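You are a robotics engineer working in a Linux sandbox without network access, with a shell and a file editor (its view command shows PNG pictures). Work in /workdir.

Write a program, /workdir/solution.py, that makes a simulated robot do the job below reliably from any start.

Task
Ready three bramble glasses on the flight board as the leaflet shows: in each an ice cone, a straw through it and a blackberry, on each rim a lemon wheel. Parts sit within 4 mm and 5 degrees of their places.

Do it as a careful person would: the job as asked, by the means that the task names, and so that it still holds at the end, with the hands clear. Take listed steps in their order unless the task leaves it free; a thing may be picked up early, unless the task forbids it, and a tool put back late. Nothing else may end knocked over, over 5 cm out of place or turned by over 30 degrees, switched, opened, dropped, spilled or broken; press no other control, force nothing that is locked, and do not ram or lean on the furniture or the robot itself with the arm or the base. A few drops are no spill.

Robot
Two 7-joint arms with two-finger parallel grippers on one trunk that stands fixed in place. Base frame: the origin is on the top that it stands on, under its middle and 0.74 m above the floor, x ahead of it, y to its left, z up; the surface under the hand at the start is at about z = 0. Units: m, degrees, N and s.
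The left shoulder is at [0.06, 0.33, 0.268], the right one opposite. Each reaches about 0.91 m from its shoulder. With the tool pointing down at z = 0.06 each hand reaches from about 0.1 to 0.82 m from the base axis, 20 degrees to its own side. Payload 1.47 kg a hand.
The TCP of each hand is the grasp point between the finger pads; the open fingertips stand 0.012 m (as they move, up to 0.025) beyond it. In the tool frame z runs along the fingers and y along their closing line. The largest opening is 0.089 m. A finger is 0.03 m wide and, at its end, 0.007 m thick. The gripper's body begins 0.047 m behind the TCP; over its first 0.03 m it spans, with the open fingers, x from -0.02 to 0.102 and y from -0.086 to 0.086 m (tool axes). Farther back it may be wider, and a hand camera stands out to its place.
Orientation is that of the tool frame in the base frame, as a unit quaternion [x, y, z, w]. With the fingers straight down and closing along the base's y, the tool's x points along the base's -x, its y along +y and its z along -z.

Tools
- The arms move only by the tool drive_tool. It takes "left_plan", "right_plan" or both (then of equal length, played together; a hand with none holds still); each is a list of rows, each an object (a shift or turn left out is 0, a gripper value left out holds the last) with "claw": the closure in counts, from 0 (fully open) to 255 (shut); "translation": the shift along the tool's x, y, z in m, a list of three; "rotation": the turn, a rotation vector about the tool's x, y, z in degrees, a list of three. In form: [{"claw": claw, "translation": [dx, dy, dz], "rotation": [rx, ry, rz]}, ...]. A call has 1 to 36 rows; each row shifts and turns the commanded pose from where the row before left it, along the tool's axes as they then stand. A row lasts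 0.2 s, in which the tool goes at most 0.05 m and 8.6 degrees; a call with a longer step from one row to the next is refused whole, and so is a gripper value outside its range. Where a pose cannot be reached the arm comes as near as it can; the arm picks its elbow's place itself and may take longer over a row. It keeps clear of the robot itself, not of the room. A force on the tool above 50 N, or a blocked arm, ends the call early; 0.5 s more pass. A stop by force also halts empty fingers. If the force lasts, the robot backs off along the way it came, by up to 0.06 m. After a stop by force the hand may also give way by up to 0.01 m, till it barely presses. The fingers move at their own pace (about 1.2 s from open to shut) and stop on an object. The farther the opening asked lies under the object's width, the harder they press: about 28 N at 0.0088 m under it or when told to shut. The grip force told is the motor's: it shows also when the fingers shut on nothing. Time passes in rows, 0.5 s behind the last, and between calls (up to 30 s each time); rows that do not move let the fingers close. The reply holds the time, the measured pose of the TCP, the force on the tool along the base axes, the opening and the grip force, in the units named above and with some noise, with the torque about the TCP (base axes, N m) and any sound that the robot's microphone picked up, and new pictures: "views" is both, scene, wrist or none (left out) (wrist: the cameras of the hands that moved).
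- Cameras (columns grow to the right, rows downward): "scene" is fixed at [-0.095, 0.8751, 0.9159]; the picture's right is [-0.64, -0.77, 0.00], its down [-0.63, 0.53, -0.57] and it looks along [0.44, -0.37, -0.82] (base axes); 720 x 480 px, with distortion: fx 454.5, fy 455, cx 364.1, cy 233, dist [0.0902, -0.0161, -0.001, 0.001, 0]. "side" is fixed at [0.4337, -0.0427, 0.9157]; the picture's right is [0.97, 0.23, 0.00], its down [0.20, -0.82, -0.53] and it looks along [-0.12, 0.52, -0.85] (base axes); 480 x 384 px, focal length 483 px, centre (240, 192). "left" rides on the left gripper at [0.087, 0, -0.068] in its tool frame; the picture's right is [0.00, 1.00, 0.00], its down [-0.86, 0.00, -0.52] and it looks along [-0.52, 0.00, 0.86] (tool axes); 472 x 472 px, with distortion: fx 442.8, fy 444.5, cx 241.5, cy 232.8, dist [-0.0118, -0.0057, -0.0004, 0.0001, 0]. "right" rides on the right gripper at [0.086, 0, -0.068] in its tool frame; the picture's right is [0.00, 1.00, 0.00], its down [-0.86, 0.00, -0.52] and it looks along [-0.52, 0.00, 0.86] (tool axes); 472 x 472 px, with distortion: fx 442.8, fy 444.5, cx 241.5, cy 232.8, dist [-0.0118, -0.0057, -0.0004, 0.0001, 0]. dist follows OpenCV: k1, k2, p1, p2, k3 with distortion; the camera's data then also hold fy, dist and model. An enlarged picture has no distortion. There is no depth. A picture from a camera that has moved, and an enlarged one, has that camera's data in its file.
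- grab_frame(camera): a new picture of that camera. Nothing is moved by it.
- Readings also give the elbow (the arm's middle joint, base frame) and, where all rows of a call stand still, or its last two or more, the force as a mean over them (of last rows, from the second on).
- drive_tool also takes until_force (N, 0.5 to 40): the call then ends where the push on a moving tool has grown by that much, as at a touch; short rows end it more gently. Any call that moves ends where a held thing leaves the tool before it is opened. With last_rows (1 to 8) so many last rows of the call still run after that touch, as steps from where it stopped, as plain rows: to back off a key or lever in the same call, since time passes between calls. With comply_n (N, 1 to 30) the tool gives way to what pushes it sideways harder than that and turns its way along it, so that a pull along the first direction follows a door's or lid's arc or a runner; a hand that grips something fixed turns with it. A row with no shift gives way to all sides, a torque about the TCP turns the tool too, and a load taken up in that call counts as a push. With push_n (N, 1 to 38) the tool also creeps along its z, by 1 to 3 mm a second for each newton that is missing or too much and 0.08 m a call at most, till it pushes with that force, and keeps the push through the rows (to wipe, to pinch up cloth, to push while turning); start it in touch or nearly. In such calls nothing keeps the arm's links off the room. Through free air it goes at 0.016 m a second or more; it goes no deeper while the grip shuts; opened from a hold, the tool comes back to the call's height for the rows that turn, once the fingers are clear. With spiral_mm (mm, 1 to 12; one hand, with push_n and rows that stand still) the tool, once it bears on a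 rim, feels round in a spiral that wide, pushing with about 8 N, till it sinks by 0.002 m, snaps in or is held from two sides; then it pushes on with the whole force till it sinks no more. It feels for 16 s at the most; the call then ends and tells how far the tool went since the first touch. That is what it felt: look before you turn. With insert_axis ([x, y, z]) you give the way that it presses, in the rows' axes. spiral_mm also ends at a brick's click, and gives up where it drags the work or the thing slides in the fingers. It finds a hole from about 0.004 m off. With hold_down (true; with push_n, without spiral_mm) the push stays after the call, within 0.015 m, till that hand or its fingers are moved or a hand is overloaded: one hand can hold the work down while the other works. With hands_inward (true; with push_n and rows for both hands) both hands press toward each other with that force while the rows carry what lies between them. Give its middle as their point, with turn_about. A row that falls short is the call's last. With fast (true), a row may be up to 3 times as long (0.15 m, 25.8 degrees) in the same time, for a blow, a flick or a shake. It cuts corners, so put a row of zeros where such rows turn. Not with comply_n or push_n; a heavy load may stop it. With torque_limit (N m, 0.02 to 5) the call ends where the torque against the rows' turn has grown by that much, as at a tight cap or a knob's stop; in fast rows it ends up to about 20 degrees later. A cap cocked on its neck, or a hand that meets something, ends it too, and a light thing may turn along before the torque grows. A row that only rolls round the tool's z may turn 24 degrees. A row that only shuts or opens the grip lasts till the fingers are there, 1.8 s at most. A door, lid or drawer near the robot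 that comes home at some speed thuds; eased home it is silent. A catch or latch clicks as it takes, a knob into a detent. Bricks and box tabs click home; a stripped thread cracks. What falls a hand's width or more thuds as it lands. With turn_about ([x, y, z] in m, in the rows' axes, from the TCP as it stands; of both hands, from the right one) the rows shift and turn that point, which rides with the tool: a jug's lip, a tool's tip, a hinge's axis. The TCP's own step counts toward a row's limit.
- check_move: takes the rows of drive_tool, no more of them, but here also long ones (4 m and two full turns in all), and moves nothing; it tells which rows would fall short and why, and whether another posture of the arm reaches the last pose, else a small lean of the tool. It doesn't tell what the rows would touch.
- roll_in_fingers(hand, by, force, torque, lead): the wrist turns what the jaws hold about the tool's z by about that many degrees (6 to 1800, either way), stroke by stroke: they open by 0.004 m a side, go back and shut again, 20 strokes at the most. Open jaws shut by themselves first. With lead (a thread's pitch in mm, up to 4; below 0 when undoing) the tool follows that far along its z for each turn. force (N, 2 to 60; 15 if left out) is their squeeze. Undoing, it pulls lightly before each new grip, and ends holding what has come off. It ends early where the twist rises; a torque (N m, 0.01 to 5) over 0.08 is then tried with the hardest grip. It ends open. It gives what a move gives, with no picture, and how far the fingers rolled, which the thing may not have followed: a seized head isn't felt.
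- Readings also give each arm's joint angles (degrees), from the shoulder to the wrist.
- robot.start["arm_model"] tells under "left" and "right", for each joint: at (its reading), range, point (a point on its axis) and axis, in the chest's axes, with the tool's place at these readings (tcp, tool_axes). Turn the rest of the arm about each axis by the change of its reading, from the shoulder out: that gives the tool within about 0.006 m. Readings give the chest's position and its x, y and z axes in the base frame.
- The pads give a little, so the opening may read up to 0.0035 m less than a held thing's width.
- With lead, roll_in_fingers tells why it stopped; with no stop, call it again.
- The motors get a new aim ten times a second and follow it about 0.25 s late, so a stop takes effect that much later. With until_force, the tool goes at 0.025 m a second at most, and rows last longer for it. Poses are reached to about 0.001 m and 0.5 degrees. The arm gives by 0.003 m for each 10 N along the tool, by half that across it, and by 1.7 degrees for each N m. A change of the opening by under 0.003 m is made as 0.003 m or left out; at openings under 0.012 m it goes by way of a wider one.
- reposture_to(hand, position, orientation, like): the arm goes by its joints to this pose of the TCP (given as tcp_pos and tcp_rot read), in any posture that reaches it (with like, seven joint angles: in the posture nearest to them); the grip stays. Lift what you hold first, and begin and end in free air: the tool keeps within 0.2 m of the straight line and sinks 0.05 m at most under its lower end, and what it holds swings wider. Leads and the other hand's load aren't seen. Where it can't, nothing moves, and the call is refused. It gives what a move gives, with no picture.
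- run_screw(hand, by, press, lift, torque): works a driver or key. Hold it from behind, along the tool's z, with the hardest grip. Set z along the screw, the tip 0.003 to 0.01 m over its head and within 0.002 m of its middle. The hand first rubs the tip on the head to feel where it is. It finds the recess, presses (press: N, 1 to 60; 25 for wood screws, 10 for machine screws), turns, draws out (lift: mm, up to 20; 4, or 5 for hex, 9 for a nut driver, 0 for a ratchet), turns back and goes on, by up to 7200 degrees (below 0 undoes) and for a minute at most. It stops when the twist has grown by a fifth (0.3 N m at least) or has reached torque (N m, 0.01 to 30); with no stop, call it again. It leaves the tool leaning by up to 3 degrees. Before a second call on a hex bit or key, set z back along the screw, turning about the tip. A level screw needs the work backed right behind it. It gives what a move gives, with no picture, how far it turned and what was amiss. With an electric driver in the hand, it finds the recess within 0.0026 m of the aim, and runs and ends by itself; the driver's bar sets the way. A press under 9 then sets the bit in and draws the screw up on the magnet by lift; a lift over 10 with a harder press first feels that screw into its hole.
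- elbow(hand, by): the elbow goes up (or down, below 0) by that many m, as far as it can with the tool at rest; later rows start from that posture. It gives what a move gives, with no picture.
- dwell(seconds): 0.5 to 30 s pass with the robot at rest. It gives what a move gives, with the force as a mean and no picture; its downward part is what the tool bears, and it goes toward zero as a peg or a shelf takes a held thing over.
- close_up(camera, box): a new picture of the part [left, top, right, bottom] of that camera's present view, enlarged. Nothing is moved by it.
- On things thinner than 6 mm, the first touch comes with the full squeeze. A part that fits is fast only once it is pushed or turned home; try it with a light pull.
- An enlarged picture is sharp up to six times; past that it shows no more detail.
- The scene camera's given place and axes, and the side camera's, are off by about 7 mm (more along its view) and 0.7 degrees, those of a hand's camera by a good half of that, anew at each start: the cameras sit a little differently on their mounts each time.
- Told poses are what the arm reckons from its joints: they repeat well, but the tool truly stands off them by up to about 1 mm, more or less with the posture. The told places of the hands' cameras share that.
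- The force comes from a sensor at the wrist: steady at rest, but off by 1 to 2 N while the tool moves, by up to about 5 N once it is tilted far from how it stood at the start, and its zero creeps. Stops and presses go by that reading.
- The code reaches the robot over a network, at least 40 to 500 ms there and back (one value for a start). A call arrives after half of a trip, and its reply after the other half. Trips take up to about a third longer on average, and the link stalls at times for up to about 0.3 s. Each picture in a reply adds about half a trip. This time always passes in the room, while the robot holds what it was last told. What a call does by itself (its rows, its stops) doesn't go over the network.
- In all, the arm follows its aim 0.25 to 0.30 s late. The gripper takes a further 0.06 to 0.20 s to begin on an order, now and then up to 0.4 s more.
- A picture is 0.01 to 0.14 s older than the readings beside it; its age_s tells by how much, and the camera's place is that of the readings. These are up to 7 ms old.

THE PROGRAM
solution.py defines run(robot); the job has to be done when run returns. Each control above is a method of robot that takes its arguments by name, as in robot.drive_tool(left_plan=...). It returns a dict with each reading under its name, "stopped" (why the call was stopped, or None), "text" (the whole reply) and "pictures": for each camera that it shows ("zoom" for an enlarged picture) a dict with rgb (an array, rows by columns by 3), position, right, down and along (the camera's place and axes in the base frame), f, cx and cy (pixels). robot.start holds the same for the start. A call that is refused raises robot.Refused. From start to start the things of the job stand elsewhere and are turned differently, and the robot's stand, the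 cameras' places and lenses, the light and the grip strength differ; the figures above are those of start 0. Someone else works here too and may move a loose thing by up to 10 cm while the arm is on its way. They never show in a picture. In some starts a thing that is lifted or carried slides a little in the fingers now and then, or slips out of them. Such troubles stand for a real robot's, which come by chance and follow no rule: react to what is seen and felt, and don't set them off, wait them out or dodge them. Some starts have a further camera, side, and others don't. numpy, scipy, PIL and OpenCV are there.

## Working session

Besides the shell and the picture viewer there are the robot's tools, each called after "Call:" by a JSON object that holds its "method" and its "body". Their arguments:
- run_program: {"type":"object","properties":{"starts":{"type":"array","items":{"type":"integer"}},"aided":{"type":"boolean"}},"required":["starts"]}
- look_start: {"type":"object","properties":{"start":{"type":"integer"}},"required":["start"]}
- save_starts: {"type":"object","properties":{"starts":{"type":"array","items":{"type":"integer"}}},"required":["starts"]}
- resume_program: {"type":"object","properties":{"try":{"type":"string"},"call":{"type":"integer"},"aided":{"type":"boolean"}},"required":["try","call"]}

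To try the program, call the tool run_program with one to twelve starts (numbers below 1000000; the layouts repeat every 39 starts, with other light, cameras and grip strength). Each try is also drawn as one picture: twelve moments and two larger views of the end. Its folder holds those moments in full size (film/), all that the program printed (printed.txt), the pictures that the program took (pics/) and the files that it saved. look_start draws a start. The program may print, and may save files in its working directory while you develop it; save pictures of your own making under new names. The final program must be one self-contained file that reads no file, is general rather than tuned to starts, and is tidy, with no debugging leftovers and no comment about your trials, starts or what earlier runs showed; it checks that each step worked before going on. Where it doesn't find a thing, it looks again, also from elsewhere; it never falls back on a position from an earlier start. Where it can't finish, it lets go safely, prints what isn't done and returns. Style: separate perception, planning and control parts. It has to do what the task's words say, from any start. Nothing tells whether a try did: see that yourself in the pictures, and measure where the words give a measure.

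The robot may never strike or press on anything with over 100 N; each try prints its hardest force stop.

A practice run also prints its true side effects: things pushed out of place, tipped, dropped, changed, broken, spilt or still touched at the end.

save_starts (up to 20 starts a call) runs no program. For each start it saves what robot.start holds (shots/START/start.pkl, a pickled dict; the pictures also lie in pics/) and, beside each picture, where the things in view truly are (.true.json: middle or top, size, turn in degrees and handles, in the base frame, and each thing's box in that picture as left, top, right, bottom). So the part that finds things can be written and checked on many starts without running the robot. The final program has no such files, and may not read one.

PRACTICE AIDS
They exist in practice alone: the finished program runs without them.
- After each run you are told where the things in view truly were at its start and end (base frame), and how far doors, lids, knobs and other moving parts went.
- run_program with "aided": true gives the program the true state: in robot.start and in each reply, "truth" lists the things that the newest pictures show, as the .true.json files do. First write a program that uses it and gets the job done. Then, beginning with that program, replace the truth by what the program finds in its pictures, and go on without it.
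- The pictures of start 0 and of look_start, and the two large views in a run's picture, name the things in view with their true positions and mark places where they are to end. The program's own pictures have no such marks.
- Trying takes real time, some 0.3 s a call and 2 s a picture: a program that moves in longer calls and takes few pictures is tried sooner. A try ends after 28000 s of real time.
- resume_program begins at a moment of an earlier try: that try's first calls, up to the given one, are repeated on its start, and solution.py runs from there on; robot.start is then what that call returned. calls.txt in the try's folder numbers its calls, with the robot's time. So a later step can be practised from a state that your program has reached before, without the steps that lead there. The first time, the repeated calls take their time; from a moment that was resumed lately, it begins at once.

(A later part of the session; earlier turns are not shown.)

```bash
cd /workdir && ls && wc -l parts/*.py && ls dev && cat dev/l.sh dev/s.sh && cat dev/build.py && cat dev/debug.py
```

```text
dev
parts
parts_bak_049
parts_bak_053
parts_bak_054
parts_bak_057
parts_bak_060
pics
runs
shots
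solution.py
start0
    72 parts/00_head.py
   133 parts/10_geometry.py
   137 parts/20_view.py
   130 parts/22_search.py
   265 parts/23_fit.py
   151 parts/24_find.py
   127 parts/25_fallen.py
   113 parts/26_scene.py
   365 parts/30_planning.py
   217 parts/35_handling.py
   303 parts/40_control.py
   744 parts/50_job.py
  2757 total
base.py
berrytest.py
berrytest2.py
build.py
cam.py
carve.py
data.py
debug.py
drop.py
ed.py
exp1.py
exp10.py
exp11.py
exp12.py
exp2.py
exp3.py
exp4.py
exp4h.py
exp5.py
exp6.py
exp7.py
exp8.py
exp9.py
feas.py
fell.py
fit2.py
fitself.py
job_aided.py
kin.py
kin0.py
l.sh
lay.py
m_a.jpg
m_b.jpg
meas.py
mont.py
mounts.pkl
o1.txt
o2.txt
off.npy
only.py
ov.py
p1.txt
p2.txt
plantest.py
probe.py
room.py
s.sh
selfdata.pkl
slip.py
sol.py
st.py
state.py
summ.py
t.py
t34.py
t35.py
t36.py
t37.py
t38.py
t39.py
t40.py
t41.py
t42.py
t43.py
tb2.py
tb3.py
tb4.py
tbare.py
tberry.py
tcal.py
tcalx.py
tchain.py
tcone.py
tdrift.py
terr.py
tfacet.py
tfall.py
tfit.py
theld.py
tlead.py
tmid.py
trel.py
true_matches.pkl
true_mounts.pkl
tsearch.py
tshow.py
tstock.py
tsurvey.py
ttrue.py
tvar.py
v.jpg
v.png
#!/bin/bash
# notable events only
for d in "$@"; do for r in /workdir/runs/$d*; do echo "## $(basename $r)"; python3 - $r/log.txt <<'P'
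import sys,re
out=''; cur=''; ev=[]
def flush():
    global out,ev
    if ev: out+='\n'+cur+' '+' '.join(ev[:7])+(' ...%d more'%(len(ev)-7) if len(ev)>7 else '')
    ev=[]
worst={}; last=''
for l in open(sys.argv[1]):
    n,l=l[:5].strip(),re.sub(r'\s+',' ',l[5:].strip()).replace('[ ','[').replace(' ]',']')
    if l.startswith('=='): flush(); cur=n+' '+re.sub(r' t=.*','',l[3:])+':'; mis=0
    elif l.startswith('FINAL'):
        flush()
        v=[[float(x) for x in m.split()] for m in re.findall(r'\[([^\]]*)\]',l)]
        bad=len(v)<3 or any(sum(x*x for x in a)**.5>3.2 for a in v) or ('berry' not in l and any(abs(int(x))>4 for m in re.findall(r'\] (\d+)/?(-?\d+)?',l) for x in m if x))
        if bad: out+='\n'+l
    elif l.startswith('end'): flush(); out+='\n'+l
    elif l.startswith('MISFIT'):
        mis+=1
        if mis>1 and 'berry' not in l or mis>2 or 'UNSEEN' in l: ev.append('redo'+re.sub(r'MISFIT [a-z ]+','',l))
    elif re.match(r'SETBACK in (bring|check|insert|set_down|search)|SETDOWN|EXAMINED|!!|DROP|.*Error|UNDONE|board again|TRUE',l):
        if l!=last or True: ev.append('<'+n+' '+l.replace('SETBACK in ','').replace('Setback ','').replace('Missing ','').replace(' was not found',' n/f')[:110 if l.startswith('TRUE') else 60]+'>')
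        last=l
flush()
print(out.strip('\n'))
P
done; done
#!/bin/bash
# s.sh RUN FROM TO
awk -v a=$2 -v b=$3 '$1+0>=a && $1+0<=b' /workdir/runs/$1/log.txt | sed -E 's/ +/ /g; s/\[ /[/g; s/ \]/]/g; s/ tilt 0\.0//; s/ tilt 0$//; s/ sh 1\.00//; s/(sight_load|standing) //; s/ice cone/cone/; s/lemon wheel/wheel/; s/blackberry/berry/; s/UNCONFIRMED/UNC/' | cut -c1-${4:-130}
import glob,sys
src=''.join(open(f).read() for f in sorted(glob.glob('/workdir/parts/*.py')))
open('/workdir/dev/sol.py','w').write(src)
extra=''.join('\n'+open(f).read() for f in sys.argv[1:])
open('/workdir/solution.py','w').write(src.rstrip('\n')+'\n'+extra)

import pickle, sys, time, traceback
np.set_printoptions(precision=1,suppress=True,linewidth=200)
LOG=open('log.txt','w'); REC=[]; G={'n':0,'truth':[],'clock':0}
NAMES={'serving glass':GLASS,'ice cone':CONE,'purple straw':STRAW,'lemon wheel':WHEEL,'garnish blackberry':BERRY,'flight board':BOARD}
def say(*a): print('%4d'%G['n'],*a,file=LOG,flush=True)
def mm(v): return np.round(np.asarray(v,float)*1000,1)
def caller(k=2):
    f=sys._getframe(k); out=[]
    while f and len(out)<3:
        if f.f_code.co_name not in ('measured','sight','go_to_best','wrapped','<lambda>','<listcomp>','<genexpr>','traced'): out.append(f.f_code.co_name)
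        f=f.f_back
    return out
_call=Rig.call
def call(self,control,**a):
    try: r=_call(self,control,**a)
    except Refusal as e: say('   refusal',control,str(e)[:90],caller()); raise
    except Dropped: G['n']+=1; say('   DROPPED',control,self.reply['stopped'][:40],mm(self.reply[G['job'].worker.hand.side+'_tcp_pos'])); raise
    G['n']+=1; G['clock']=r.get('clock',G['clock'])
    if 'truth' in r and control=='grab_frame': G['truth']=r['truth']
    heard=[l for l in r['text'].split('\n') if 'heard' in l]
    if heard or (r['stopped'] and 'asked' not in r['stopped'] and 'it sank' not in r['stopped']): say('   !!',control,r['stopped'],heard,mm(self.reply[G['job'].worker.hand.side+'_tcp_pos']))
    if control=='check_move' and 'fall short' in r['text']: say('   short:',r['text'][:160].replace('\n',' '))
    return r
Rig.call=call
_view=Hand.view
def view(self):
    v=_view(self); v.truth=G['truth']; v.index=len(REC)
    REC.append(dict(side=self.side,n=G['n'],tag='/'.join(caller()),truth=v.truth,tool=(v.tool.pos,v.tool.rot),opening=v.opening,cam={k:x for k,x in self.rig.reply['pictures'][self.side].items() if k!='rgb'},q=self.posture,mount=self.camera.mount,wood=self.camera.wood,fits=[]))
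    return v
Hand.view=view
def err(kind,pose,truth):
    c=[t for t in truth if NAMES.get(t['name']) is kind]
    if not c: return ''
    t=min(c,key=lambda t:np.linalg.norm(t['centre']-pose.pos))
    return 'ERR %s tilt %d'%(mm(pose.pos-t['centre']),t['tilt'])+(' yaw %.0f'%np.degrees(wrap(pose.yaw-np.radians(t['yaw']),np.pi)) if kind in(WHEEL,BERRY,BOARD) else '')
def trace_fit(name):
    f=globals()[name]
    def traced(part,views,*a,**k):
        fit=f(part,views,*a,**k); who=caller()[0]; V=views if isinstance(views,list) else [views]
        if who not in ('plain_in_all','calibrate','find_standing','find_fallen','fit_fallen') and V:
            REC[V[-1].index]['fits'].append((name,part.kind.name,(part.pose.pos,part.pose.rot),(fit.pose.pos,fit.pose.rot),fit.quality))
            say('  v%d %s %s %s q %.2f sh %.2f%s moved %s tilt %.1f'%(V[-1].index,who,name[4:],part.kind.name,fit.quality,fit.shown,'' if fit.confirms(part.kind) else ' UNCONFIRMED',mm(fit.pose.pos-part.pos),np.degrees(fit.pose.tilt)),err(part.kind,fit.pose,V[-1].truth))
        return fit
    globals()[name]=traced
for name in [n for n in list(globals()) if n.startswith('fit_') and n!='fit_outline']: trace_fit(name)
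def trace(cls,name,after=None,before=None):
    if not hasattr(cls,name): return
    f=getattr(cls,name)
    def wrapped(self,*a,**k):
        if before: say(*before(self,*a,**k))
        try: r=f(self,*a,**k)
        except Setback as e: say('  SETBACK in',name,type(e).__name__,e); raise
        if after: say(*after(self,r,*a,**k))
        return r
    setattr(cls,name,wrapped)
_next=Job.next_step
def next_step(self):
    r=_next(self)
    if r and r!=G.get('step'): say('==',r[0].name,r[1].index,'t=%d'%G['clock'])
    G['step']=r; return r
Job.next_step=next_step
trace(Job,'review',before=lambda s:('== review t=%d'%G['clock'],))
trace(Scout,'examine',after=lambda s,r,p:('  EXAMINED',r,mm(p.pos),'tilt %.0f'%np.degrees(p.pose.tilt),'lying' if p.lying else ''))
trace(Handler,'set_down',after=lambda s,r,sp:('  SETDOWN',mm(s.scene.stock[-1].pos),'tilt %.0f'%np.degrees(s.scene.stock[-1].pose.tilt)))
_jrun=Job.run
def jrun(self):
    try: _jrun(self)
    except Exception: say('Error',traceback.format_exc()); print(traceback.format_exc()[-600:]); raise
Job.run=jrun
for name in ('take','put','insert'): trace(Handler,name)
trace(Job,'check'); trace(Job,'bring')
trace(Handler,'shift_cone',before=lambda s,st,shift,e=None:('  SHIFT',mm(shift),'again' if e else '','skews',mm(s.skews)))
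trace(Hand,'settle_finely',after=lambda s,r,p,rot,d:('  fine %.2f'%((s.pos-p)@d*1000),mm(s.pos-p)))
trace(Scout,'inspect',after=lambda s,r,st,kinds:('  MISFIT',*['%s %s %.0f'%(k.name,mm(s.scene.misfit(st.parts[k],st)[0]),np.degrees(s.scene.misfit(st.parts[k],st)[1])) for k in kinds],'UNSEEN '+str([p.kind.name for p in r]) if r else ''))
trace(Scout,'find_board_again',after=lambda s,r:('board again',mm(s.scene.board.pos)))
def lost(s,r,k,*a,**kw):
    T={}
    for r in REC[-6:]:
        for t in r['truth']:
            if NAMES.get(t['name']) is k: T[tuple(t['centre'])]=t
    return ('TRUE',k.name,['%s %d'%(mm(t['centre']).round().astype(int),t['tilt']) for t in T.values()])
trace(Job,'search',after=lost)
trace(Scout,'orient',after=lambda s,r:('ORIENT',s.hand.side,mm(s.hand.camera.mount)))
trace(Arm,'park',after=lambda s,r:('park',s.hand.side,mm(s.hand.pos)))
_flat=flat_of
def flat_of(t,w,l):
    r=_flat(t,w,l); say('  flat %.1f lean %.0f'%(np.degrees(r),np.degrees(l)),np.round(w*1000,2).tolist()); return r
trace(Worker,'effort',after=lambda s,r,p,*a:('  eff',s.hand.side,'%.1f'%r) if caller(3)[0] in ('assign',) else ('',))
trace(Job,'garnish_effort',after=lambda s,r,d:('effort %.1f %.1f'%(d,r),))
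trace(Scout,'take_stock',after=lambda s,r,k,*a,**kw:('stock',k.name,[mm(p.pos).round().tolist() for p in s.scene.stocked(k)]))
trace(Scout,'survey',after=lambda s,r:('room %.2f %.2f %.2f'%(s.room.wall_y,s.room.back_x,s.room.clutter_y),'mount',mm(s.hand.camera.mount)))
trace(Hand,'close_on',after=lambda s,r,*a:('  closed %.1f mm %.1f N lean %.0f'%(s.opening*1000,s.squeeze,np.degrees(np.arcsin(-s.rot[2,0]))),))
trace(Hand,'close_gently',after=lambda s,r,*a:('  closed %.1f mm %.1f N lean %.0f t=%d'%(s.opening*1000,s.squeeze,np.degrees(np.arcsin(-s.rot[2,0])),G['clock']),))
trace(Hand,'bearing_side',after=lambda s,r,*a:('  side',(r*100).round(),'toolx',(s.rot[:,0]*100).round()))
trace(Hand,'move',after=lambda s,r,*a,**k:('   moved',mm(s.pos),s.reading('wrist_force'),mm(s.reading('moment'))) if caller(3)[0]=='bearing_side' else ('',))
trace(Hand,'feel_toward',after=lambda s,r,p,*a,**k:('  feel',r,mm(s.pos-p),s.reading('wrist_force'),'lean %.0f'%np.degrees(np.arcsin(-s.rot[2,0]))))
trace(Arm,'travel',after=lambda s,r,*a,**k:('  travel cost %.1f'%r.cost,caller(3)[0]) if r.cost>3 else ('',))
_say=say
def say(*a):
    if a!=('',): _say(*a)
_rep=Hand.reposture
def rep(self,q):
    a=self.posture
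    try: _rep(self,q)
    except Refusal: raise
    except Setback: say('  BLOCK from',np.degrees(a),'to',np.degrees(q),'at',np.degrees(self.posture)); raise
    if np.abs(self.posture-q).max()>.035: say('  OFFPOSTURE',np.degrees(q),'got',np.degrees(self.posture-q))
Hand.reposture=rep
_init=Job.__init__
def init(self,robot): _init(self,robot); G['job']=self
Job.__init__=init
_run=run
def run(robot):
    try: _run(robot)
    except Exception: say(traceback.format_exc()); print(traceback.format_exc()[-600:])
    finally:
        j=G['job']; say('UNDONE',j.undone()) if j.undone() else 0; pickle.dump(REC,open('rec.pkl','wb')); say('end t=%d cpu %d'%(G['clock'],time.process_time()))
        if j.scene.board: pickle.dump(dict(board=(j.scene.board.pos,j.scene.board.pose.yaw),direction=j.scene.direction),open('end.pkl','wb'))
        T={}
        for r in REC[-8:]:
            for t in r['truth']: T[t['name'],tuple(t['centre'])]=t
        b=[t for t in T.values() if t['name']=='flight board']
        if b and j.scene.board:
            b=b[0]; yaw=np.radians(b['yaw']); yaw+=np.pi*(np.cos(yaw-j.scene.board.pose.yaw-j.scene.direction)<0)
            for kind in KINDS:
                out=[]
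                for i in (-1,0,1):
                    f=Target(kind,b['centre']+i*SEAT_PITCH*heading(yaw),yaw).poses()[0]; c=[t for t in T.values() if NAMES.get(t['name']) is kind]
                    t=min(c,key=lambda t:np.linalg.norm(t['centre']-f.pos),default=None)
                    out.append('none' if t is None else '%s %d'%(mm(t['centre']-f.pos).round().astype(int),t['tilt'])+('/%.0f'%np.degrees(wrap(np.radians(t['yaw'])-f.yaw,np.pi)) if kind in(WHEEL,BERRY) else ''))
                say('FINAL',kind.name.ljust(12),*out)
```

```bash
cd /workdir && cat parts/00_head.py parts/50_job.py
```

```text
"""Readies three bramble glasses on the flight board, in the order that the leaflet shows.

Parts of this file: measures, geometry, perception, planning, control, and the job itself.
Lengths are in m, angles in rad unless a name says otherwise; places are in the base frame.
"""
import copy
from collections import Counter
from contextlib import suppress
from dataclasses import dataclass, field, replace
from functools import cached_property
from itertools import product

import cv2
import numpy as np
from scipy import ndimage
from scipy.optimize import least_squares
from scipy.spatial import ConvexHull
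from scipy.spatial.transform import Rotation

# ======================================================================================
# Measures of the parts, and their places according to the leaflet
# ======================================================================================

BOARD_LENGTH, BOARD_WIDTH, BOARD_TOP = 0.33, 0.11, 0.018
SEAT_PITCH, SEAT_RADIUS, SEAT_FLOOR = 0.11, 0.0372, 0.011
GLASS_HEIGHT, RIM_RADIUS, LIP_RADIUS = 0.096, 0.0396, 0.0012
CONE_HEIGHT, CONE_FOOT_RADIUS, CONE_TOP_RADIUS = 0.1, 0.028, 0.0108
CONE_TAPER, CONE_FLAT = (CONE_FOOT_RADIUS - CONE_TOP_RADIUS) / CONE_HEIGHT, np.radians(30)     # it has twelve flats
FUNNEL_RADIUS, FUNNEL_DEPTH, CONE_BORE = 0.0062, 0.005, 0.004
STRAW_LENGTH, STRAW_RADIUS, STRAW_BORE = 0.16, 0.003, 0.0024
WHEEL_RADIUS, WHEEL_THICKNESS, SLOT_END = 0.021, 0.007, 0.002
BERRY_AXES, BERRY_LOOK = np.array([0.011, 0.0095, 0.009]), 0.945      # its knobbly outline looks that much smaller

RIM_HEIGHT = SEAT_FLOOR + GLASS_HEIGHT      # of a seated glass
WEDGE_RATIO = 5.1       # a berry between cone and glass sinks this many times as far as the cone moves away
CONE_LEAD = 0.00228     # a cone is first set this far toward the berry's side
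TOLERANCE, ANGLE_TOLERANCE = 0.004, np.radians(5)


@dataclass(frozen=True, eq=False)
class Kind:
    """A kind of part. Its own z is up when it stands; the origin is its middle."""
    name: str
    height: float
    stock_height: float     # of its middle, where it is laid out
    pitch: float            # between neighbours in their holder
    final_height: float     # of its middle, when it is in place
    offset: float           # of its place from the glass's axis
    bearing: float          # of its place, from the board's long axis
    posts: tuple            # upright cylinders that cover it: x, y, radius, top
    balls: tuple            # balls that cover it: x, z, radius


BOARD = Kind("flight board", BOARD_TOP, 0.009, 0.0, 0.009, 0.0, 0.0,
             tuple((x, 0, BOARD_WIDTH / 2, BOARD_TOP / 2) for x in np.linspace(-0.112, 0.112, 9))
             + tuple((x * (BOARD_LENGTH / 2 - inset), y * (BOARD_WIDTH / 2 - inset), inset + 0.002, BOARD_TOP / 2)
                     for x, y, inset in product((-1, 1), (-1, 1), (0.008, 0.024))), ())
GLASS = Kind("glass", GLASS_HEIGHT, 0.048, 0.14, 0.059, 0.0, 0.0, ((0, 0, 0.041, 0.048),),
             ((0, -0.026, 0.043), (0, 0.026, 0.046)))
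CONE = Kind("ice cone", CONE_HEIGHT, 0.054, 0.09, 0.076, 0.0, 0.0,
            ((0, 0, 0.0125, 0.05), (0, 0, 0.0155, 0.04), (0, 0, 0.021, 0.022), (0, 0, 0.029, -0.01)),
            ((0, -0.037, 0.031), (0, 0, 0.024), (0, 0.035, 0.017)))
STRAW = Kind("straw", STRAW_LENGTH, 0.088, 0.045, 0.106, 0.0, 0.0, ((0, 0, 0.004, 0.08),),
             tuple((0, z, 0.005) for z in np.arange(-0.077, 0.08, 0.014)))
WHEEL = Kind("lemon wheel", 2 * WHEEL_RADIUS, 0.032, 0.045, 0.105, RIM_RADIUS, np.radians(34.4),
             tuple((x, 0, 0.005, 0.021 if abs(x) < 0.01 else 0.015) for x in (-0.017, -0.008, 0, 0.008, 0.017)),
             ((0, 0, 0.021),))
BERRY = Kind("blackberry", 2 * BERRY_AXES[2], 0.013, 0.046, 0.085, 0.027, np.radians(241.5),
             ((0, 0, 0.011, 0.009),), ((0, 0, 0.011),))
KINDS = (GLASS, CONE, STRAW, WHEEL, BERRY)      # in the leaflet's order
RESTS_ON = {GLASS: (), CONE: (GLASS,), STRAW: (GLASS, CONE), WHEEL: (GLASS,), BERRY: (GLASS, CONE)}

# ======================================================================================
# The job: getting to know the table
# ======================================================================================

TABLE = ((-0.05, -0.55), (0.68, 1.08))      # corners of the stretch that is searched
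LEAST_BOARD_SCORE = 0.6


class Scout:
    """Looks round with the hand camera and keeps the scene up to date."""

    def __init__(self, arm):
        self.arm, self.hand, self.scene, self.room = arm, arm.hand, arm.scene, arm.scene.room
        self.oriented = False       # whether the camera's errors are known

    def survey(self):
        scene, camera = self.scene, self.hand.camera
        views = self.find_wall() + self.sweep()
        learn_wood(camera, views)
        self.room.measure(views)
        scene.set_board(Part(BOARD, self.find_board(views, Grid(*TABLE, 0.004), LEAST_BOARD_SCORE)))
        glasses = [Part(GLASS, standing(place))
                   for score, place in search(GLASS, views, Grid(*TABLE), GLASS.stock_height, 0.005)[:3] if score > 0.3]
        round_board = self.look_round_board()
        calibrate(camera, views + round_board, [scene.board] + glasses, scene.hiding)
        for kind in KINDS:
            guesses = find_standing(kind, views, Grid(*TABLE), self.room)
            self.take_stock(kind, [part.pos for part in guesses])
        self.room.clutter_y = min([part.pos[1] for part in scene.stock]
                                  + [station.seat[1] for station in scene.stations]) - 0.06
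        for glass in scene.stocked(GLASS)[:1]:
            close = self.look_twice(at_height(glass.pos, GLASS_HEIGHT), 0.2)
            calibrate(camera, views + round_board + close, [scene.board] + scene.stocked(GLASS), scene.hiding)
        self.oriented = True

    def orient(self):
        """Gets to know this camera by what the other one has found."""
        scene, views = self.scene, self.look_round_board()
        views += self.look_twice(at_height(scene.board.pos, RIM_HEIGHT), 0.24)
        if not views:
            raise NoWay
        learn_wood(self.hand.camera, views)
        calibrate(self.hand.camera, views, [scene.board] + scene.placed(GLASS), scene.hiding)
        self.oriented = True

    def find_wall(self):
        """Looks to the left, farther and farther, till the table is seen to end."""
        centres, radii = arm_balls(self.hand.side, self.hand.posture[None], hand_balls(self.hand.opening))
        self.room.wall_y = max(self.room.wall_y, (centres[0, :, 1] + radii).max() + 0.015)
        views = []
        for _ in range(4):
            before = self.room.wall_y
            views.append(self.arm.look_at((0.3, min(before + 0.12, 0.9), 0), (0.55, 0.6), (0.55, 0.7)))
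            learn_wood(self.hand.camera, views)
            self.room.measure(views)
            if self.room.wall_y < before + 0.03:
                break
        return views

    def spots(self, pitch):
        """Places all over the stretch of table where the job's things may be, in the order of a sweep."""
        xs = np.linspace(0.18, 0.42, round(0.24 / pitch) + 1)
        ys = self.room.wall_y - 0.16 - np.arange(0, 0.73, pitch)
        return [np.array([x, y, 0.0]) for row, y in enumerate(ys) for x in xs[::(-1) ** row]]

    def sweep(self, distance=0.48):
        views = []
        for spot in self.spots(0.24):
            with suppress(Setback):
                views.append(self.arm.look_at(spot, (distance, distance + 0.06)))
        return views

    def find_board(self, views, grid, least_score):
        for distance in (0.42, 0.54, None):
            score, pose = search_board(views, grid) if views else (0, None)
            if score > least_score:
                return pose
            if distance:
                views = self.sweep(distance)
        raise Missing(BOARD)

    def find_board_again(self):
        """Looks near where the board was. What stands on it by now hides much of it."""
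        board = self.scene.board
        views = self.look_twice(board.pos, 0.5)
        found = self.find_board(views, Grid(board.pos[:2] - 0.32, board.pos[:2] + 0.32, 0.004), 0.55 * LEAST_BOARD_SCORE)
        found = standing(found.pos, board.pose.yaw + wrap(found.yaw - board.pose.yaw, np.pi))
        views += self.look_twice(found.pos, 0.4)
        fit = fit_standing(Part(BOARD, found), [view.among(self.scene.hiding(board)) for view in views], 0.005)
        if not fit.confirms(BOARD):
            raise Missing(BOARD)
        self.scene.move_board(fit.pose)

    def look_round_board(self):
        """Views of the board from several sides and heights."""
        middle = (self.scene.board.pos + self.scene.stations[-1].seat) / 2
        outward, views = bearing(middle - SHOULDER[self.hand.side]), []
        for turn, height, lean in ((-110, 0.22, 0), (0, 0.22, 0), (110, 0.22, 0), (45, 0.14, -20), (-45, 0.3, -20)):
            stands = [Stand(tool_axes(outward + np.radians(turn + off), np.radians(lean)), [middle + (height + up) * UP],
                            cost=abs(off) / 30 + 10 * up) for off in (0, -20, 20, -40, 40) for up in (0, 0.05, 0.1)]
            with suppress(Setback):
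                self.arm.go_to_best(stands)
                views.append(self.hand.view())
        return views

    def look_twice(self, spot, distance, slants=(0.3, 0.15, 0.5), sides=(None, None)):
        """Views of the spot from two sides, or as many as the arm can get."""
        views = []
        for side in sides:
            with suppress(Setback):
                views.append(self.arm.look_at(spot, distance * np.array([1, 1.2, 1.45]), slants, side, *views))
        return views

    def take_stock(self, kind, guesses, fallen=False):
        """Finds the parts of this kind that are not on the board, looking at the guessed places first.

        What does not show plainly from two sides is looked at again, and counts only if nothing better turns up."""
        scene, sure, doubtful, visited = self.scene, [], [], []
        wanted, spots = len(scene.stations) - len(scene.placed(kind)), guesses + self.spots(0.18)

        def new(place, parts=(), places=()):
            return all(level_distance(place, other) > APART[kind] for other in [part.pos for part in parts] + list(places))

        while spots and len(sure) < wanted:
            spot = spots.pop(0)
            if not new(spot, sure, visited):
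                continue
            visited.append(spot)
            views = self.look_twice(at_height(spot, kind.stock_height), 0.33)
            around = spot[:2] - 0.2, spot[:2] + 0.2
            for part in find_loose(kind, views, Grid(*around), self.room):
                if not new(part.pos, sure + scene.placed(kind)):
                    continue
                if plain_in_all(part, views):
                    sure.append(part)
                elif new(part.pos, places=scene.empty_places):
                    doubtful.insert(0, part)
                    spots.insert(0, part.pos)
            if fallen and views and len(sure) < wanted:
                for part in find_fallen(kind, views, Grid(*around, 0.004), self.room):
                    if len(sure) < wanted and new(part.pos, sure + scene.placed(kind)) and self.examine(part):
                        (sure if new(part.pos, sure, scene.empty_places) else doubtful).insert(0, part)
        for part in doubtful:
            sure += [part] * new(part.pos, sure)
        scene.stock = [part for part in scene.stock if part.kind is not kind] + sure[:wanted]

    def examine(self, part):
        """Measures a fallen part from close by; tells whether it is really there."""
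        slants, sides = (0.45, 0.3, 0.15), (None, None)
        if part.kind is WHEEL and not part.lying:
            slants, sides = (0.8, 0.6, 0.45), part.pose.yaw + np.array([1, -1]) * np.pi / 2
        views = self.look_twice(part.pos, 0.17 + 0.8 * part.kind.height, slants, sides)
        if len(views) < 2:
            return False
        fit = fit_fallen(part, [view.among(self.scene.hiding(part)) for view in views])
        part.pose = with_slot(fit.pose, views) if part.kind is WHEEL else fit.pose
        return fit.shown > 0.5 and fit.quality > least_fallen_quality(part)

    def inspect(self, station, kinds):
        """Measures these parts of the station from two sides, and from farther off if one does not show.

        Heights are counted from the glass's rim. Returns the parts that were not seen."""
        scene, glass = self.scene, station.parts[GLASS]
        unseen = [station.parts[kind] for kind in kinds]
        side = scene.yaw + kinds[-1].bearing
        sides = (side - 1.1, side + 1.1) if kinds[-1].offset else (None, None)
        for distance, slants in ((0.22, (0.45, 0.3, 0.6)), (0.28, (0.3, 0.15, 0.7))):
            views = self.look_twice(at_height(station.seat, 0.11), distance, slants, sides)

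            def measured(fit_of, part):
                return fit_of(part, [view.among(scene.hiding(part)) for view in views], 0.003)

            board = measured(fit_standing, scene.board) if GLASS in kinds else None
            if board and board.confirms(BOARD):
                scene.move_board(board.pose)
            rim = measured(fit_freely, glass)
            if not rim.confirms(GLASS):
                continue
            level = 0.0 if glass in unseen else GLASS.final_height - rim.pose.pos[2]
            glass.pose = rim.pose.shifted(level * UP)
            for part in list(unseen):
                fit = rim if part is glass else measured(fit_freely, part)
                if fit.confirms(part.kind):
                    part.pose = fit.pose.shifted(level * UP)
                    unseen.remove(part)
            if not unseen:
                break
        return unseen


# ======================================================================================
# The job: taking a part and putting it in its place
# ======================================================================================

class Handler:
    """Takes parts up and puts them down, looking and feeling at each stage."""

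    def __init__(self, arm):
        self.arm, self.hand, self.scene = arm, arm.hand, arm.scene
        self.load = None        # the held part
        self.held = None        # its pose in the tool frame
        self.grip = None        # how it is held
        self.origin = None      # its pose before it was taken
        self.skews = []         # how far sideways of the jaws' middle the camera has seen gripped cones

    def hover(self, tool, height):
        self.hand.settle_at(tool.pos + height * UP, tool.rot)

    def sight(self, part, spread, view):
        """Measures where a resting part stands; tells whether the view has shown it.

        A flat line of sight tells little of the distance, so a small change of that is not believed."""
        slant = view.slant(part.pose.apply(part.kind.height / 2 * UP))
        if part.kind is GLASS and slant > STEEP_ENOUGH:
            return False
< truncated lines 288-508 >
...one.pose.shifted(glass.pos - before)
            tool = standing(cone.pos + shift - self.skew * stand.rot[:, 1]) @ grasp
        if not hand.feel_toward(tool.pos, 3):
            hand.settle_finely(tool.pos, tool.rot, tool.rot[:, 1])
            tool = Pose(hand.pos, tool.rot)
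            if self.close(CONE_TIP):
                self.learn_skew(cone, hand.view())
        self.let_go(CONE_TIP.loose, CONE_TIP.rises[0])
        return replace(stand, note=tool)

    def learn_skew(self, cone, view):
        """The jaws centre what they hold, so a cone in them tells how far the camera's reckoning is off sideways."""
        fit = fit_gripped(cone, view)
        if fit.confirms(CONE):
            self.skews.append(view.tool.inverse().apply(fit.pose.apply(CONE_HEIGHT / 2 * UP))[1])

    @property
    def skew(self):
        return np.median(self.skews) if self.skews else 0.0


# ======================================================================================
# The job: its steps, their checks, and what is done after a setback
# ======================================================================================

CLOSE_ENOUGH = {GLASS: 0.0045, CONE: 0.002, STRAW: 0.0035, WHEEL: 0.003, BERRY: 0.002}


class Worker:
    """One arm, with its ways to look and to handle."""

    def __init__(self, hand, other, scene):
        self.hand, self.arm = hand, Arm(hand, other, scene)
        self.scout, self.handler = Scout(self.arm), Handler(self.arm)

    def effort(self, part, target, obstacles, other):
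        """How hard it would be to bring the part to its target past these obstacles, with the other worker parked."""
        space = self.arm.space(other_posture=other.arm.parking[0].posture)
        options = plan_pick(part, target, *(replace(space, posts=posts) for posts in obstacles), self.hand.posture)
        return options[0].cost + 10 * part.baffled.count(self.hand.side) if options else np.inf


class Job:
    ATTEMPTS = 12               # at one step, its checks included
    EASY, CHANGE = 2.5, 1.0     # efforts: of a step that is not worth a change of arms, and of such a change

    def __init__(self, robot):
        rig, self.scene = Rig(robot), Scene()
        left, right = Hand(rig, "left"), Hand(rig, "right")
        self.workers = Worker(left, right, self.scene), Worker(right, left, self.scene)
        self.worker, self.idle = self.workers       # one is at work, the other is parked
        self.attempts = Counter()

    def run(self):
        self.idle.arm.park()
        self.worker.scout.survey()
        self.scene.direction = min((0.0, np.pi), key=self.garnish_effort)
        self.work()
        self.review()
        self.work()

    def garnish_effort(self, direction):
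        """How hard the garnish would be to place with the leaflet's long axis in this direction."""
        scene = self.scene
        total, yaw = 0.0, scene.board.pose.yaw + direction
        for kind, station in product((WHEEL, BERRY), scene.stations):
            part = self.choose(kind, station)
            if part is None:
                continue
            built = [Part(k, Target(k, s.seat, yaw).poses()[0]).posts() for s in scene.stations
                     for k in KINDS[:KINDS.index(kind)] if s is not station or k not in (GLASS, CONE)]
            posts = np.vstack(built + [p.posts() for p in scene.stocked(WHEEL) + scene.stocked(BERRY) if p is not part])
            total += min(30, self.least_effort(part, Target(kind, station.seat, yaw), (posts, posts)))
        return total

    def least_effort(self, part, target, obstacles):
        return min(worker.effort(part, target, obstacles, other) for worker, other in (self.workers, self.workers[::-1]))

    def choose(self, kind, station):
        """The nearest part in stock; one that has fallen or is hard to get at waits till the last."""
        return min(self.scene.stocked(kind), default=None,
                   key=lambda part: (len(part.baffled) // 2, not part.upright, level_distance(part.pos, station.seat)))

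    def next_step(self):
        return next(((kind, station) for kind, station in product(KINDS, self.scene.stations)
                     if station.awaits(kind) and self.attempts[kind, station] < self.ATTEMPTS), None)

    def work(self):
        """Always works at the first step, in the leaflet's order, that has not been seen to be done."""
        for kind, station in iter(self.next_step, None):
            self.attempts[kind, station] += 1
            part = station.parts.get(kind) or self.choose(kind, station)
            try:
                if part is None:
                    self.search(kind, [])
                    self.attempts[kind, station] += 0 if self.scene.stocked(kind) else self.ATTEMPTS // 2
                elif kind in station.parts and self.check(part, station):
                    part.checked = True
                elif self.attempts[kind, station] < self.ATTEMPTS:
                    self.bring(part, station)
            except Setback as setback:
                self.recover(setback, part, station)

    def change_arms(self):
        self.worker.arm.park()
        self.worker, self.idle = self.idle, self.worker

    def assign(self, part, target, obstacles):
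        """Gives the work to the arm that has it easiest; tells whether one of them can do it at all."""
        effort = self.worker.effort(part, target, obstacles, self.idle)
        if effort > self.EASY and self.idle.effort(part, target, obstacles, self.worker) + self.CHANGE < effort:
            self.change_arms()
        elif effort == np.inf:
            return False
        if not self.worker.scout.oriented:
            self.worker.scout.orient()
        return True

    def bring(self, part, station):
        """Takes the part to its place; or to a clearing, if it needs a new grip before it can go there."""
        target, obstacles = self.scene.target(part.kind, station), self.scene.obstacles(part, station)
        troubles = len(part.baffled) + part.misses * (part.kind is BERRY)
        direct = (part.kind is STRAW or not part.lying) and troubles % 4 < 2
        if direct and self.assign(part, target, obstacles):
            self.worker.handler.take(part, target, obstacles)
            stand = self.worker.handler.put(station)
            if part.kind is GLASS:
                self.true_glass(station, stand)
        elif direct and part.kind is STRAW:
            raise NoWay
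        else:
            self.relocate(part, target, obstacles)

    def relocate(self, part, target, obstacles):
        """A straw can only be laid down, so it is laid such that it can be brought to the target from there."""
        spots, passing = self.scene.clearing(part), (obstacles[0], self.scene.posts([part]))
        if part.kind is STRAW:
            spots.poses = [pose for pose in spots.poses
                           if self.least_effort(Part(STRAW, pose), target, obstacles) < 3 * self.EASY]
        if not self.assign(part, spots, passing):
            raise NoWay
        self.worker.handler.take(part, spots, passing)
        self.worker.handler.set_down(spots)
        part.baffled, part.misses = [], 0
        if part.kind is WHEEL:      # it may have rolled
            self.worker.scout.examine(part)

    def check(self, part, station):
        """Measures a placed part and does its fine work; tells whether it can stay where it is."""
        kind = part.kind
        if part in self.worker.scout.inspect(station, [CONE, kind] if kind in (STRAW, BERRY) else [kind]):
            raise Missing(kind, part)
        if kind is BERRY:
            self.let_berry_down(station)
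            return True
        shift, angle = self.scene.misfit(part, station)
        allowed = CLOSE_ENOUGH[kind] + 0.0002 * max(self.attempts[kind, station] - 2, 0)
        good = np.linalg.norm(shift) < allowed and angle < 1.4 * ANGLE_TOLERANCE
        if good and kind is STRAW and BERRY not in station.parts:
            self.true_cone(station)
        return good

    def true_glass(self, station, stand):
        """A glass has a few millimetres of play in its seat, and all that is put in it would share its error."""
        for _ in range(3):
            unseen = self.worker.scout.inspect(station, [GLASS])
            error, tilt = self.scene.misfit(station.parts[GLASS], station)
            if unseen or tilt > ANGLE_TOLERANCE / 2 or not 0.001 < np.linalg.norm(error[:2]) < CLOSE_ENOUGH[GLASS]:
                return
            stand = self.worker.handler.shift_glass(-0.8 * at_height(error, 0), stand)

    def true_cone(self, station):
        """A berry's height hangs on the cone's place, to a fraction of a millimetre."""
        for _ in range(4):
            error = at_height(self.scene.misfit(station.parts[CONE], station)[0], 0)
            if abs(error @ heading(self.scene.yaw + BERRY.bearing)) < 0.0005 and np.linalg.norm(error) < 0.0012:
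                return
            self.worker.handler.shift_cone(station, -error)
            self.worker.scout.inspect(station, [STRAW, CONE])

    def let_berry_down(self, station):
        """Draws the cone away from a berry that sits too high; by a pair of flats that is clear of the lemon wheel.

        A berry cannot be raised again, so the first and least exact draw stops short."""
        turn, pinch = CONE_FLAT, None
        for _ in range(6):
            excess = self.scene.misfit(station.parts[BERRY], station)[0][2]
            if excess < CLOSE_ENOUGH[BERRY]:
                return
            sink = excess - (0.0003 if pinch else 0.9 * CLOSE_ENOUGH[BERRY])
            shift = sink / WEDGE_RATIO / np.cos(turn) * heading(self.scene.yaw + BERRY.bearing + np.pi + turn)
            try:
                pinch = self.worker.handler.shift_cone(station, shift, pinch)
            except NoWay:
                if turn > CONE_FLAT:
                    raise
                turn, pinch = 2 * CONE_FLAT, None
                continue
            if station.parts[BERRY] in self.worker.scout.inspect(station, [CONE, BERRY]):
                return

    def recover(self, setback, part, station):
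        """Deals with a setback, and with those that come up in doing so."""
        for _ in range(4):
            try:
                self.free_hand(isinstance(setback, Dropped))
                if isinstance(setback, NoWay) and part:
                    self.try_otherwise(part)
                elif isinstance(setback, Missing) and setback.part is not part:
                    self.find_station_again(station)
                elif isinstance(setback, (Missing, Dropped)) and part:
                    self.find_again(part, isinstance(setback, Missing))
                return
            except Setback as latest:
                setback = latest
        if self.worker.handler.load:
            raise setback

    def free_hand(self, dropped):
        handler, hand = self.worker.handler, self.worker.hand
        if handler.load and not dropped:
            handler.put_back()
            return
        if handler.load:
            handler.load.pose = hand.pose @ handler.held
        handler.let_go(max(hand.opening + 0.01 * (dropped or hand.squeeze > 0.3), 0.016), 0.03)

    def try_otherwise(self, part):
        """After an arm has found no way: the other arm is to try, and a lying straw by its other end."""
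        part.baffled.append(self.worker.hand.side)
        if part.kind is STRAW and part.lying:
            part.pose = Pose(part.pos, part.pose.rot @ rot_x(np.pi))
        elif part in self.scene.placed():
            self.change_arms()
            if not self.worker.scout.oriented:
                self.worker.scout.orient()

    def find_station_again(self, station):
        """What was to receive a part is not where it was: it may have been pushed, or the board may have been moved."""
        scout, kinds = self.worker.scout, [kind for kind in (GLASS, CONE) if kind in station.parts]
        if kinds and not scout.inspect(station, kinds):
            return
        scout.find_board_again()
        for part in scout.inspect(station, kinds) if kinds else []:
            self.scene.forget(part)

    def find_again(self, part, missed):
        """Looks for a part where it was last believed to be, and back along the way it was carried."""
        origin = self.worker.handler.origin
        guesses = [part.pos]
        if part in self.scene.stock:
            self.scene.empty_places.append(part.pos)
        elif origin:
            guesses += [origin.pos, (origin.pos + part.pos) / 2]
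        self.scene.forget(part)
        self.search(part.kind, guesses)
        for found in self.scene.stocked(part.kind):
            if level_distance(found.pos, part.pos) < 0.005:
                found.misses = part.misses + missed

    def search(self, kind, guesses):
        """Takes stock anew, with the arm that overlooks the job's side of the table."""
        if self.worker is not self.workers[0]:
            self.change_arms()
        self.worker.scout.take_stock(kind, guesses + [part.pos for part in self.scene.stocked(kind)], fallen=True)

    def review(self):
        """Looks at each finished glass once more, in case later work has disturbed it."""
        for station in self.scene.stations:
            kinds = [kind for kind in (CONE, STRAW, WHEEL) if kind in station.parts]
            unseen = self.worker.scout.inspect(station, kinds) if kinds else []
            for part in (station.parts[kind] for kind in kinds):
                part.checked &= part not in unseen and self.within_tolerance(part, station)

    def within_tolerance(self, part, station):
        shift, angle = self.scene.misfit(part, station)
        return np.linalg.norm(shift) < TOLERANCE and (part.kind is BERRY or angle < 1.4 * ANGLE_TOLERANCE)

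    def withdraw(self):
        """Lets go of what is still held, and takes the hand away."""
        with suppress(Setback):
            if self.worker.handler.load:
                self.worker.handler.abandon()
        with suppress(Setback):
            self.worker.arm.park()

    def undone(self):
        """What is not done, in words."""
        if not self.scene.stations:
            return ["everything"]
        lines = []
        for (number, station), kind in product(enumerate(self.scene.stations, 1), KINDS):
            part = station.parts.get(kind)
            if part is None:
                lines.append(f"the {kind.name} of seat {number} is missing")
            elif not part.checked or not self.within_tolerance(part, station):
                lines.append(f"the {kind.name} of seat {number} is not seen to be in its place")
        return lines


def run(robot):
    job = Job(robot)
    try:
        job.run()
    except Exception as error:      # whatever it is, the hand must not be left holding something
        print(f"Stopped early: {error}.")
    job.withdraw()
    undone = job.undone()
    print(f"Not done: {'; '.join(undone)}." if undone else "All three glasses are ready.")
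```

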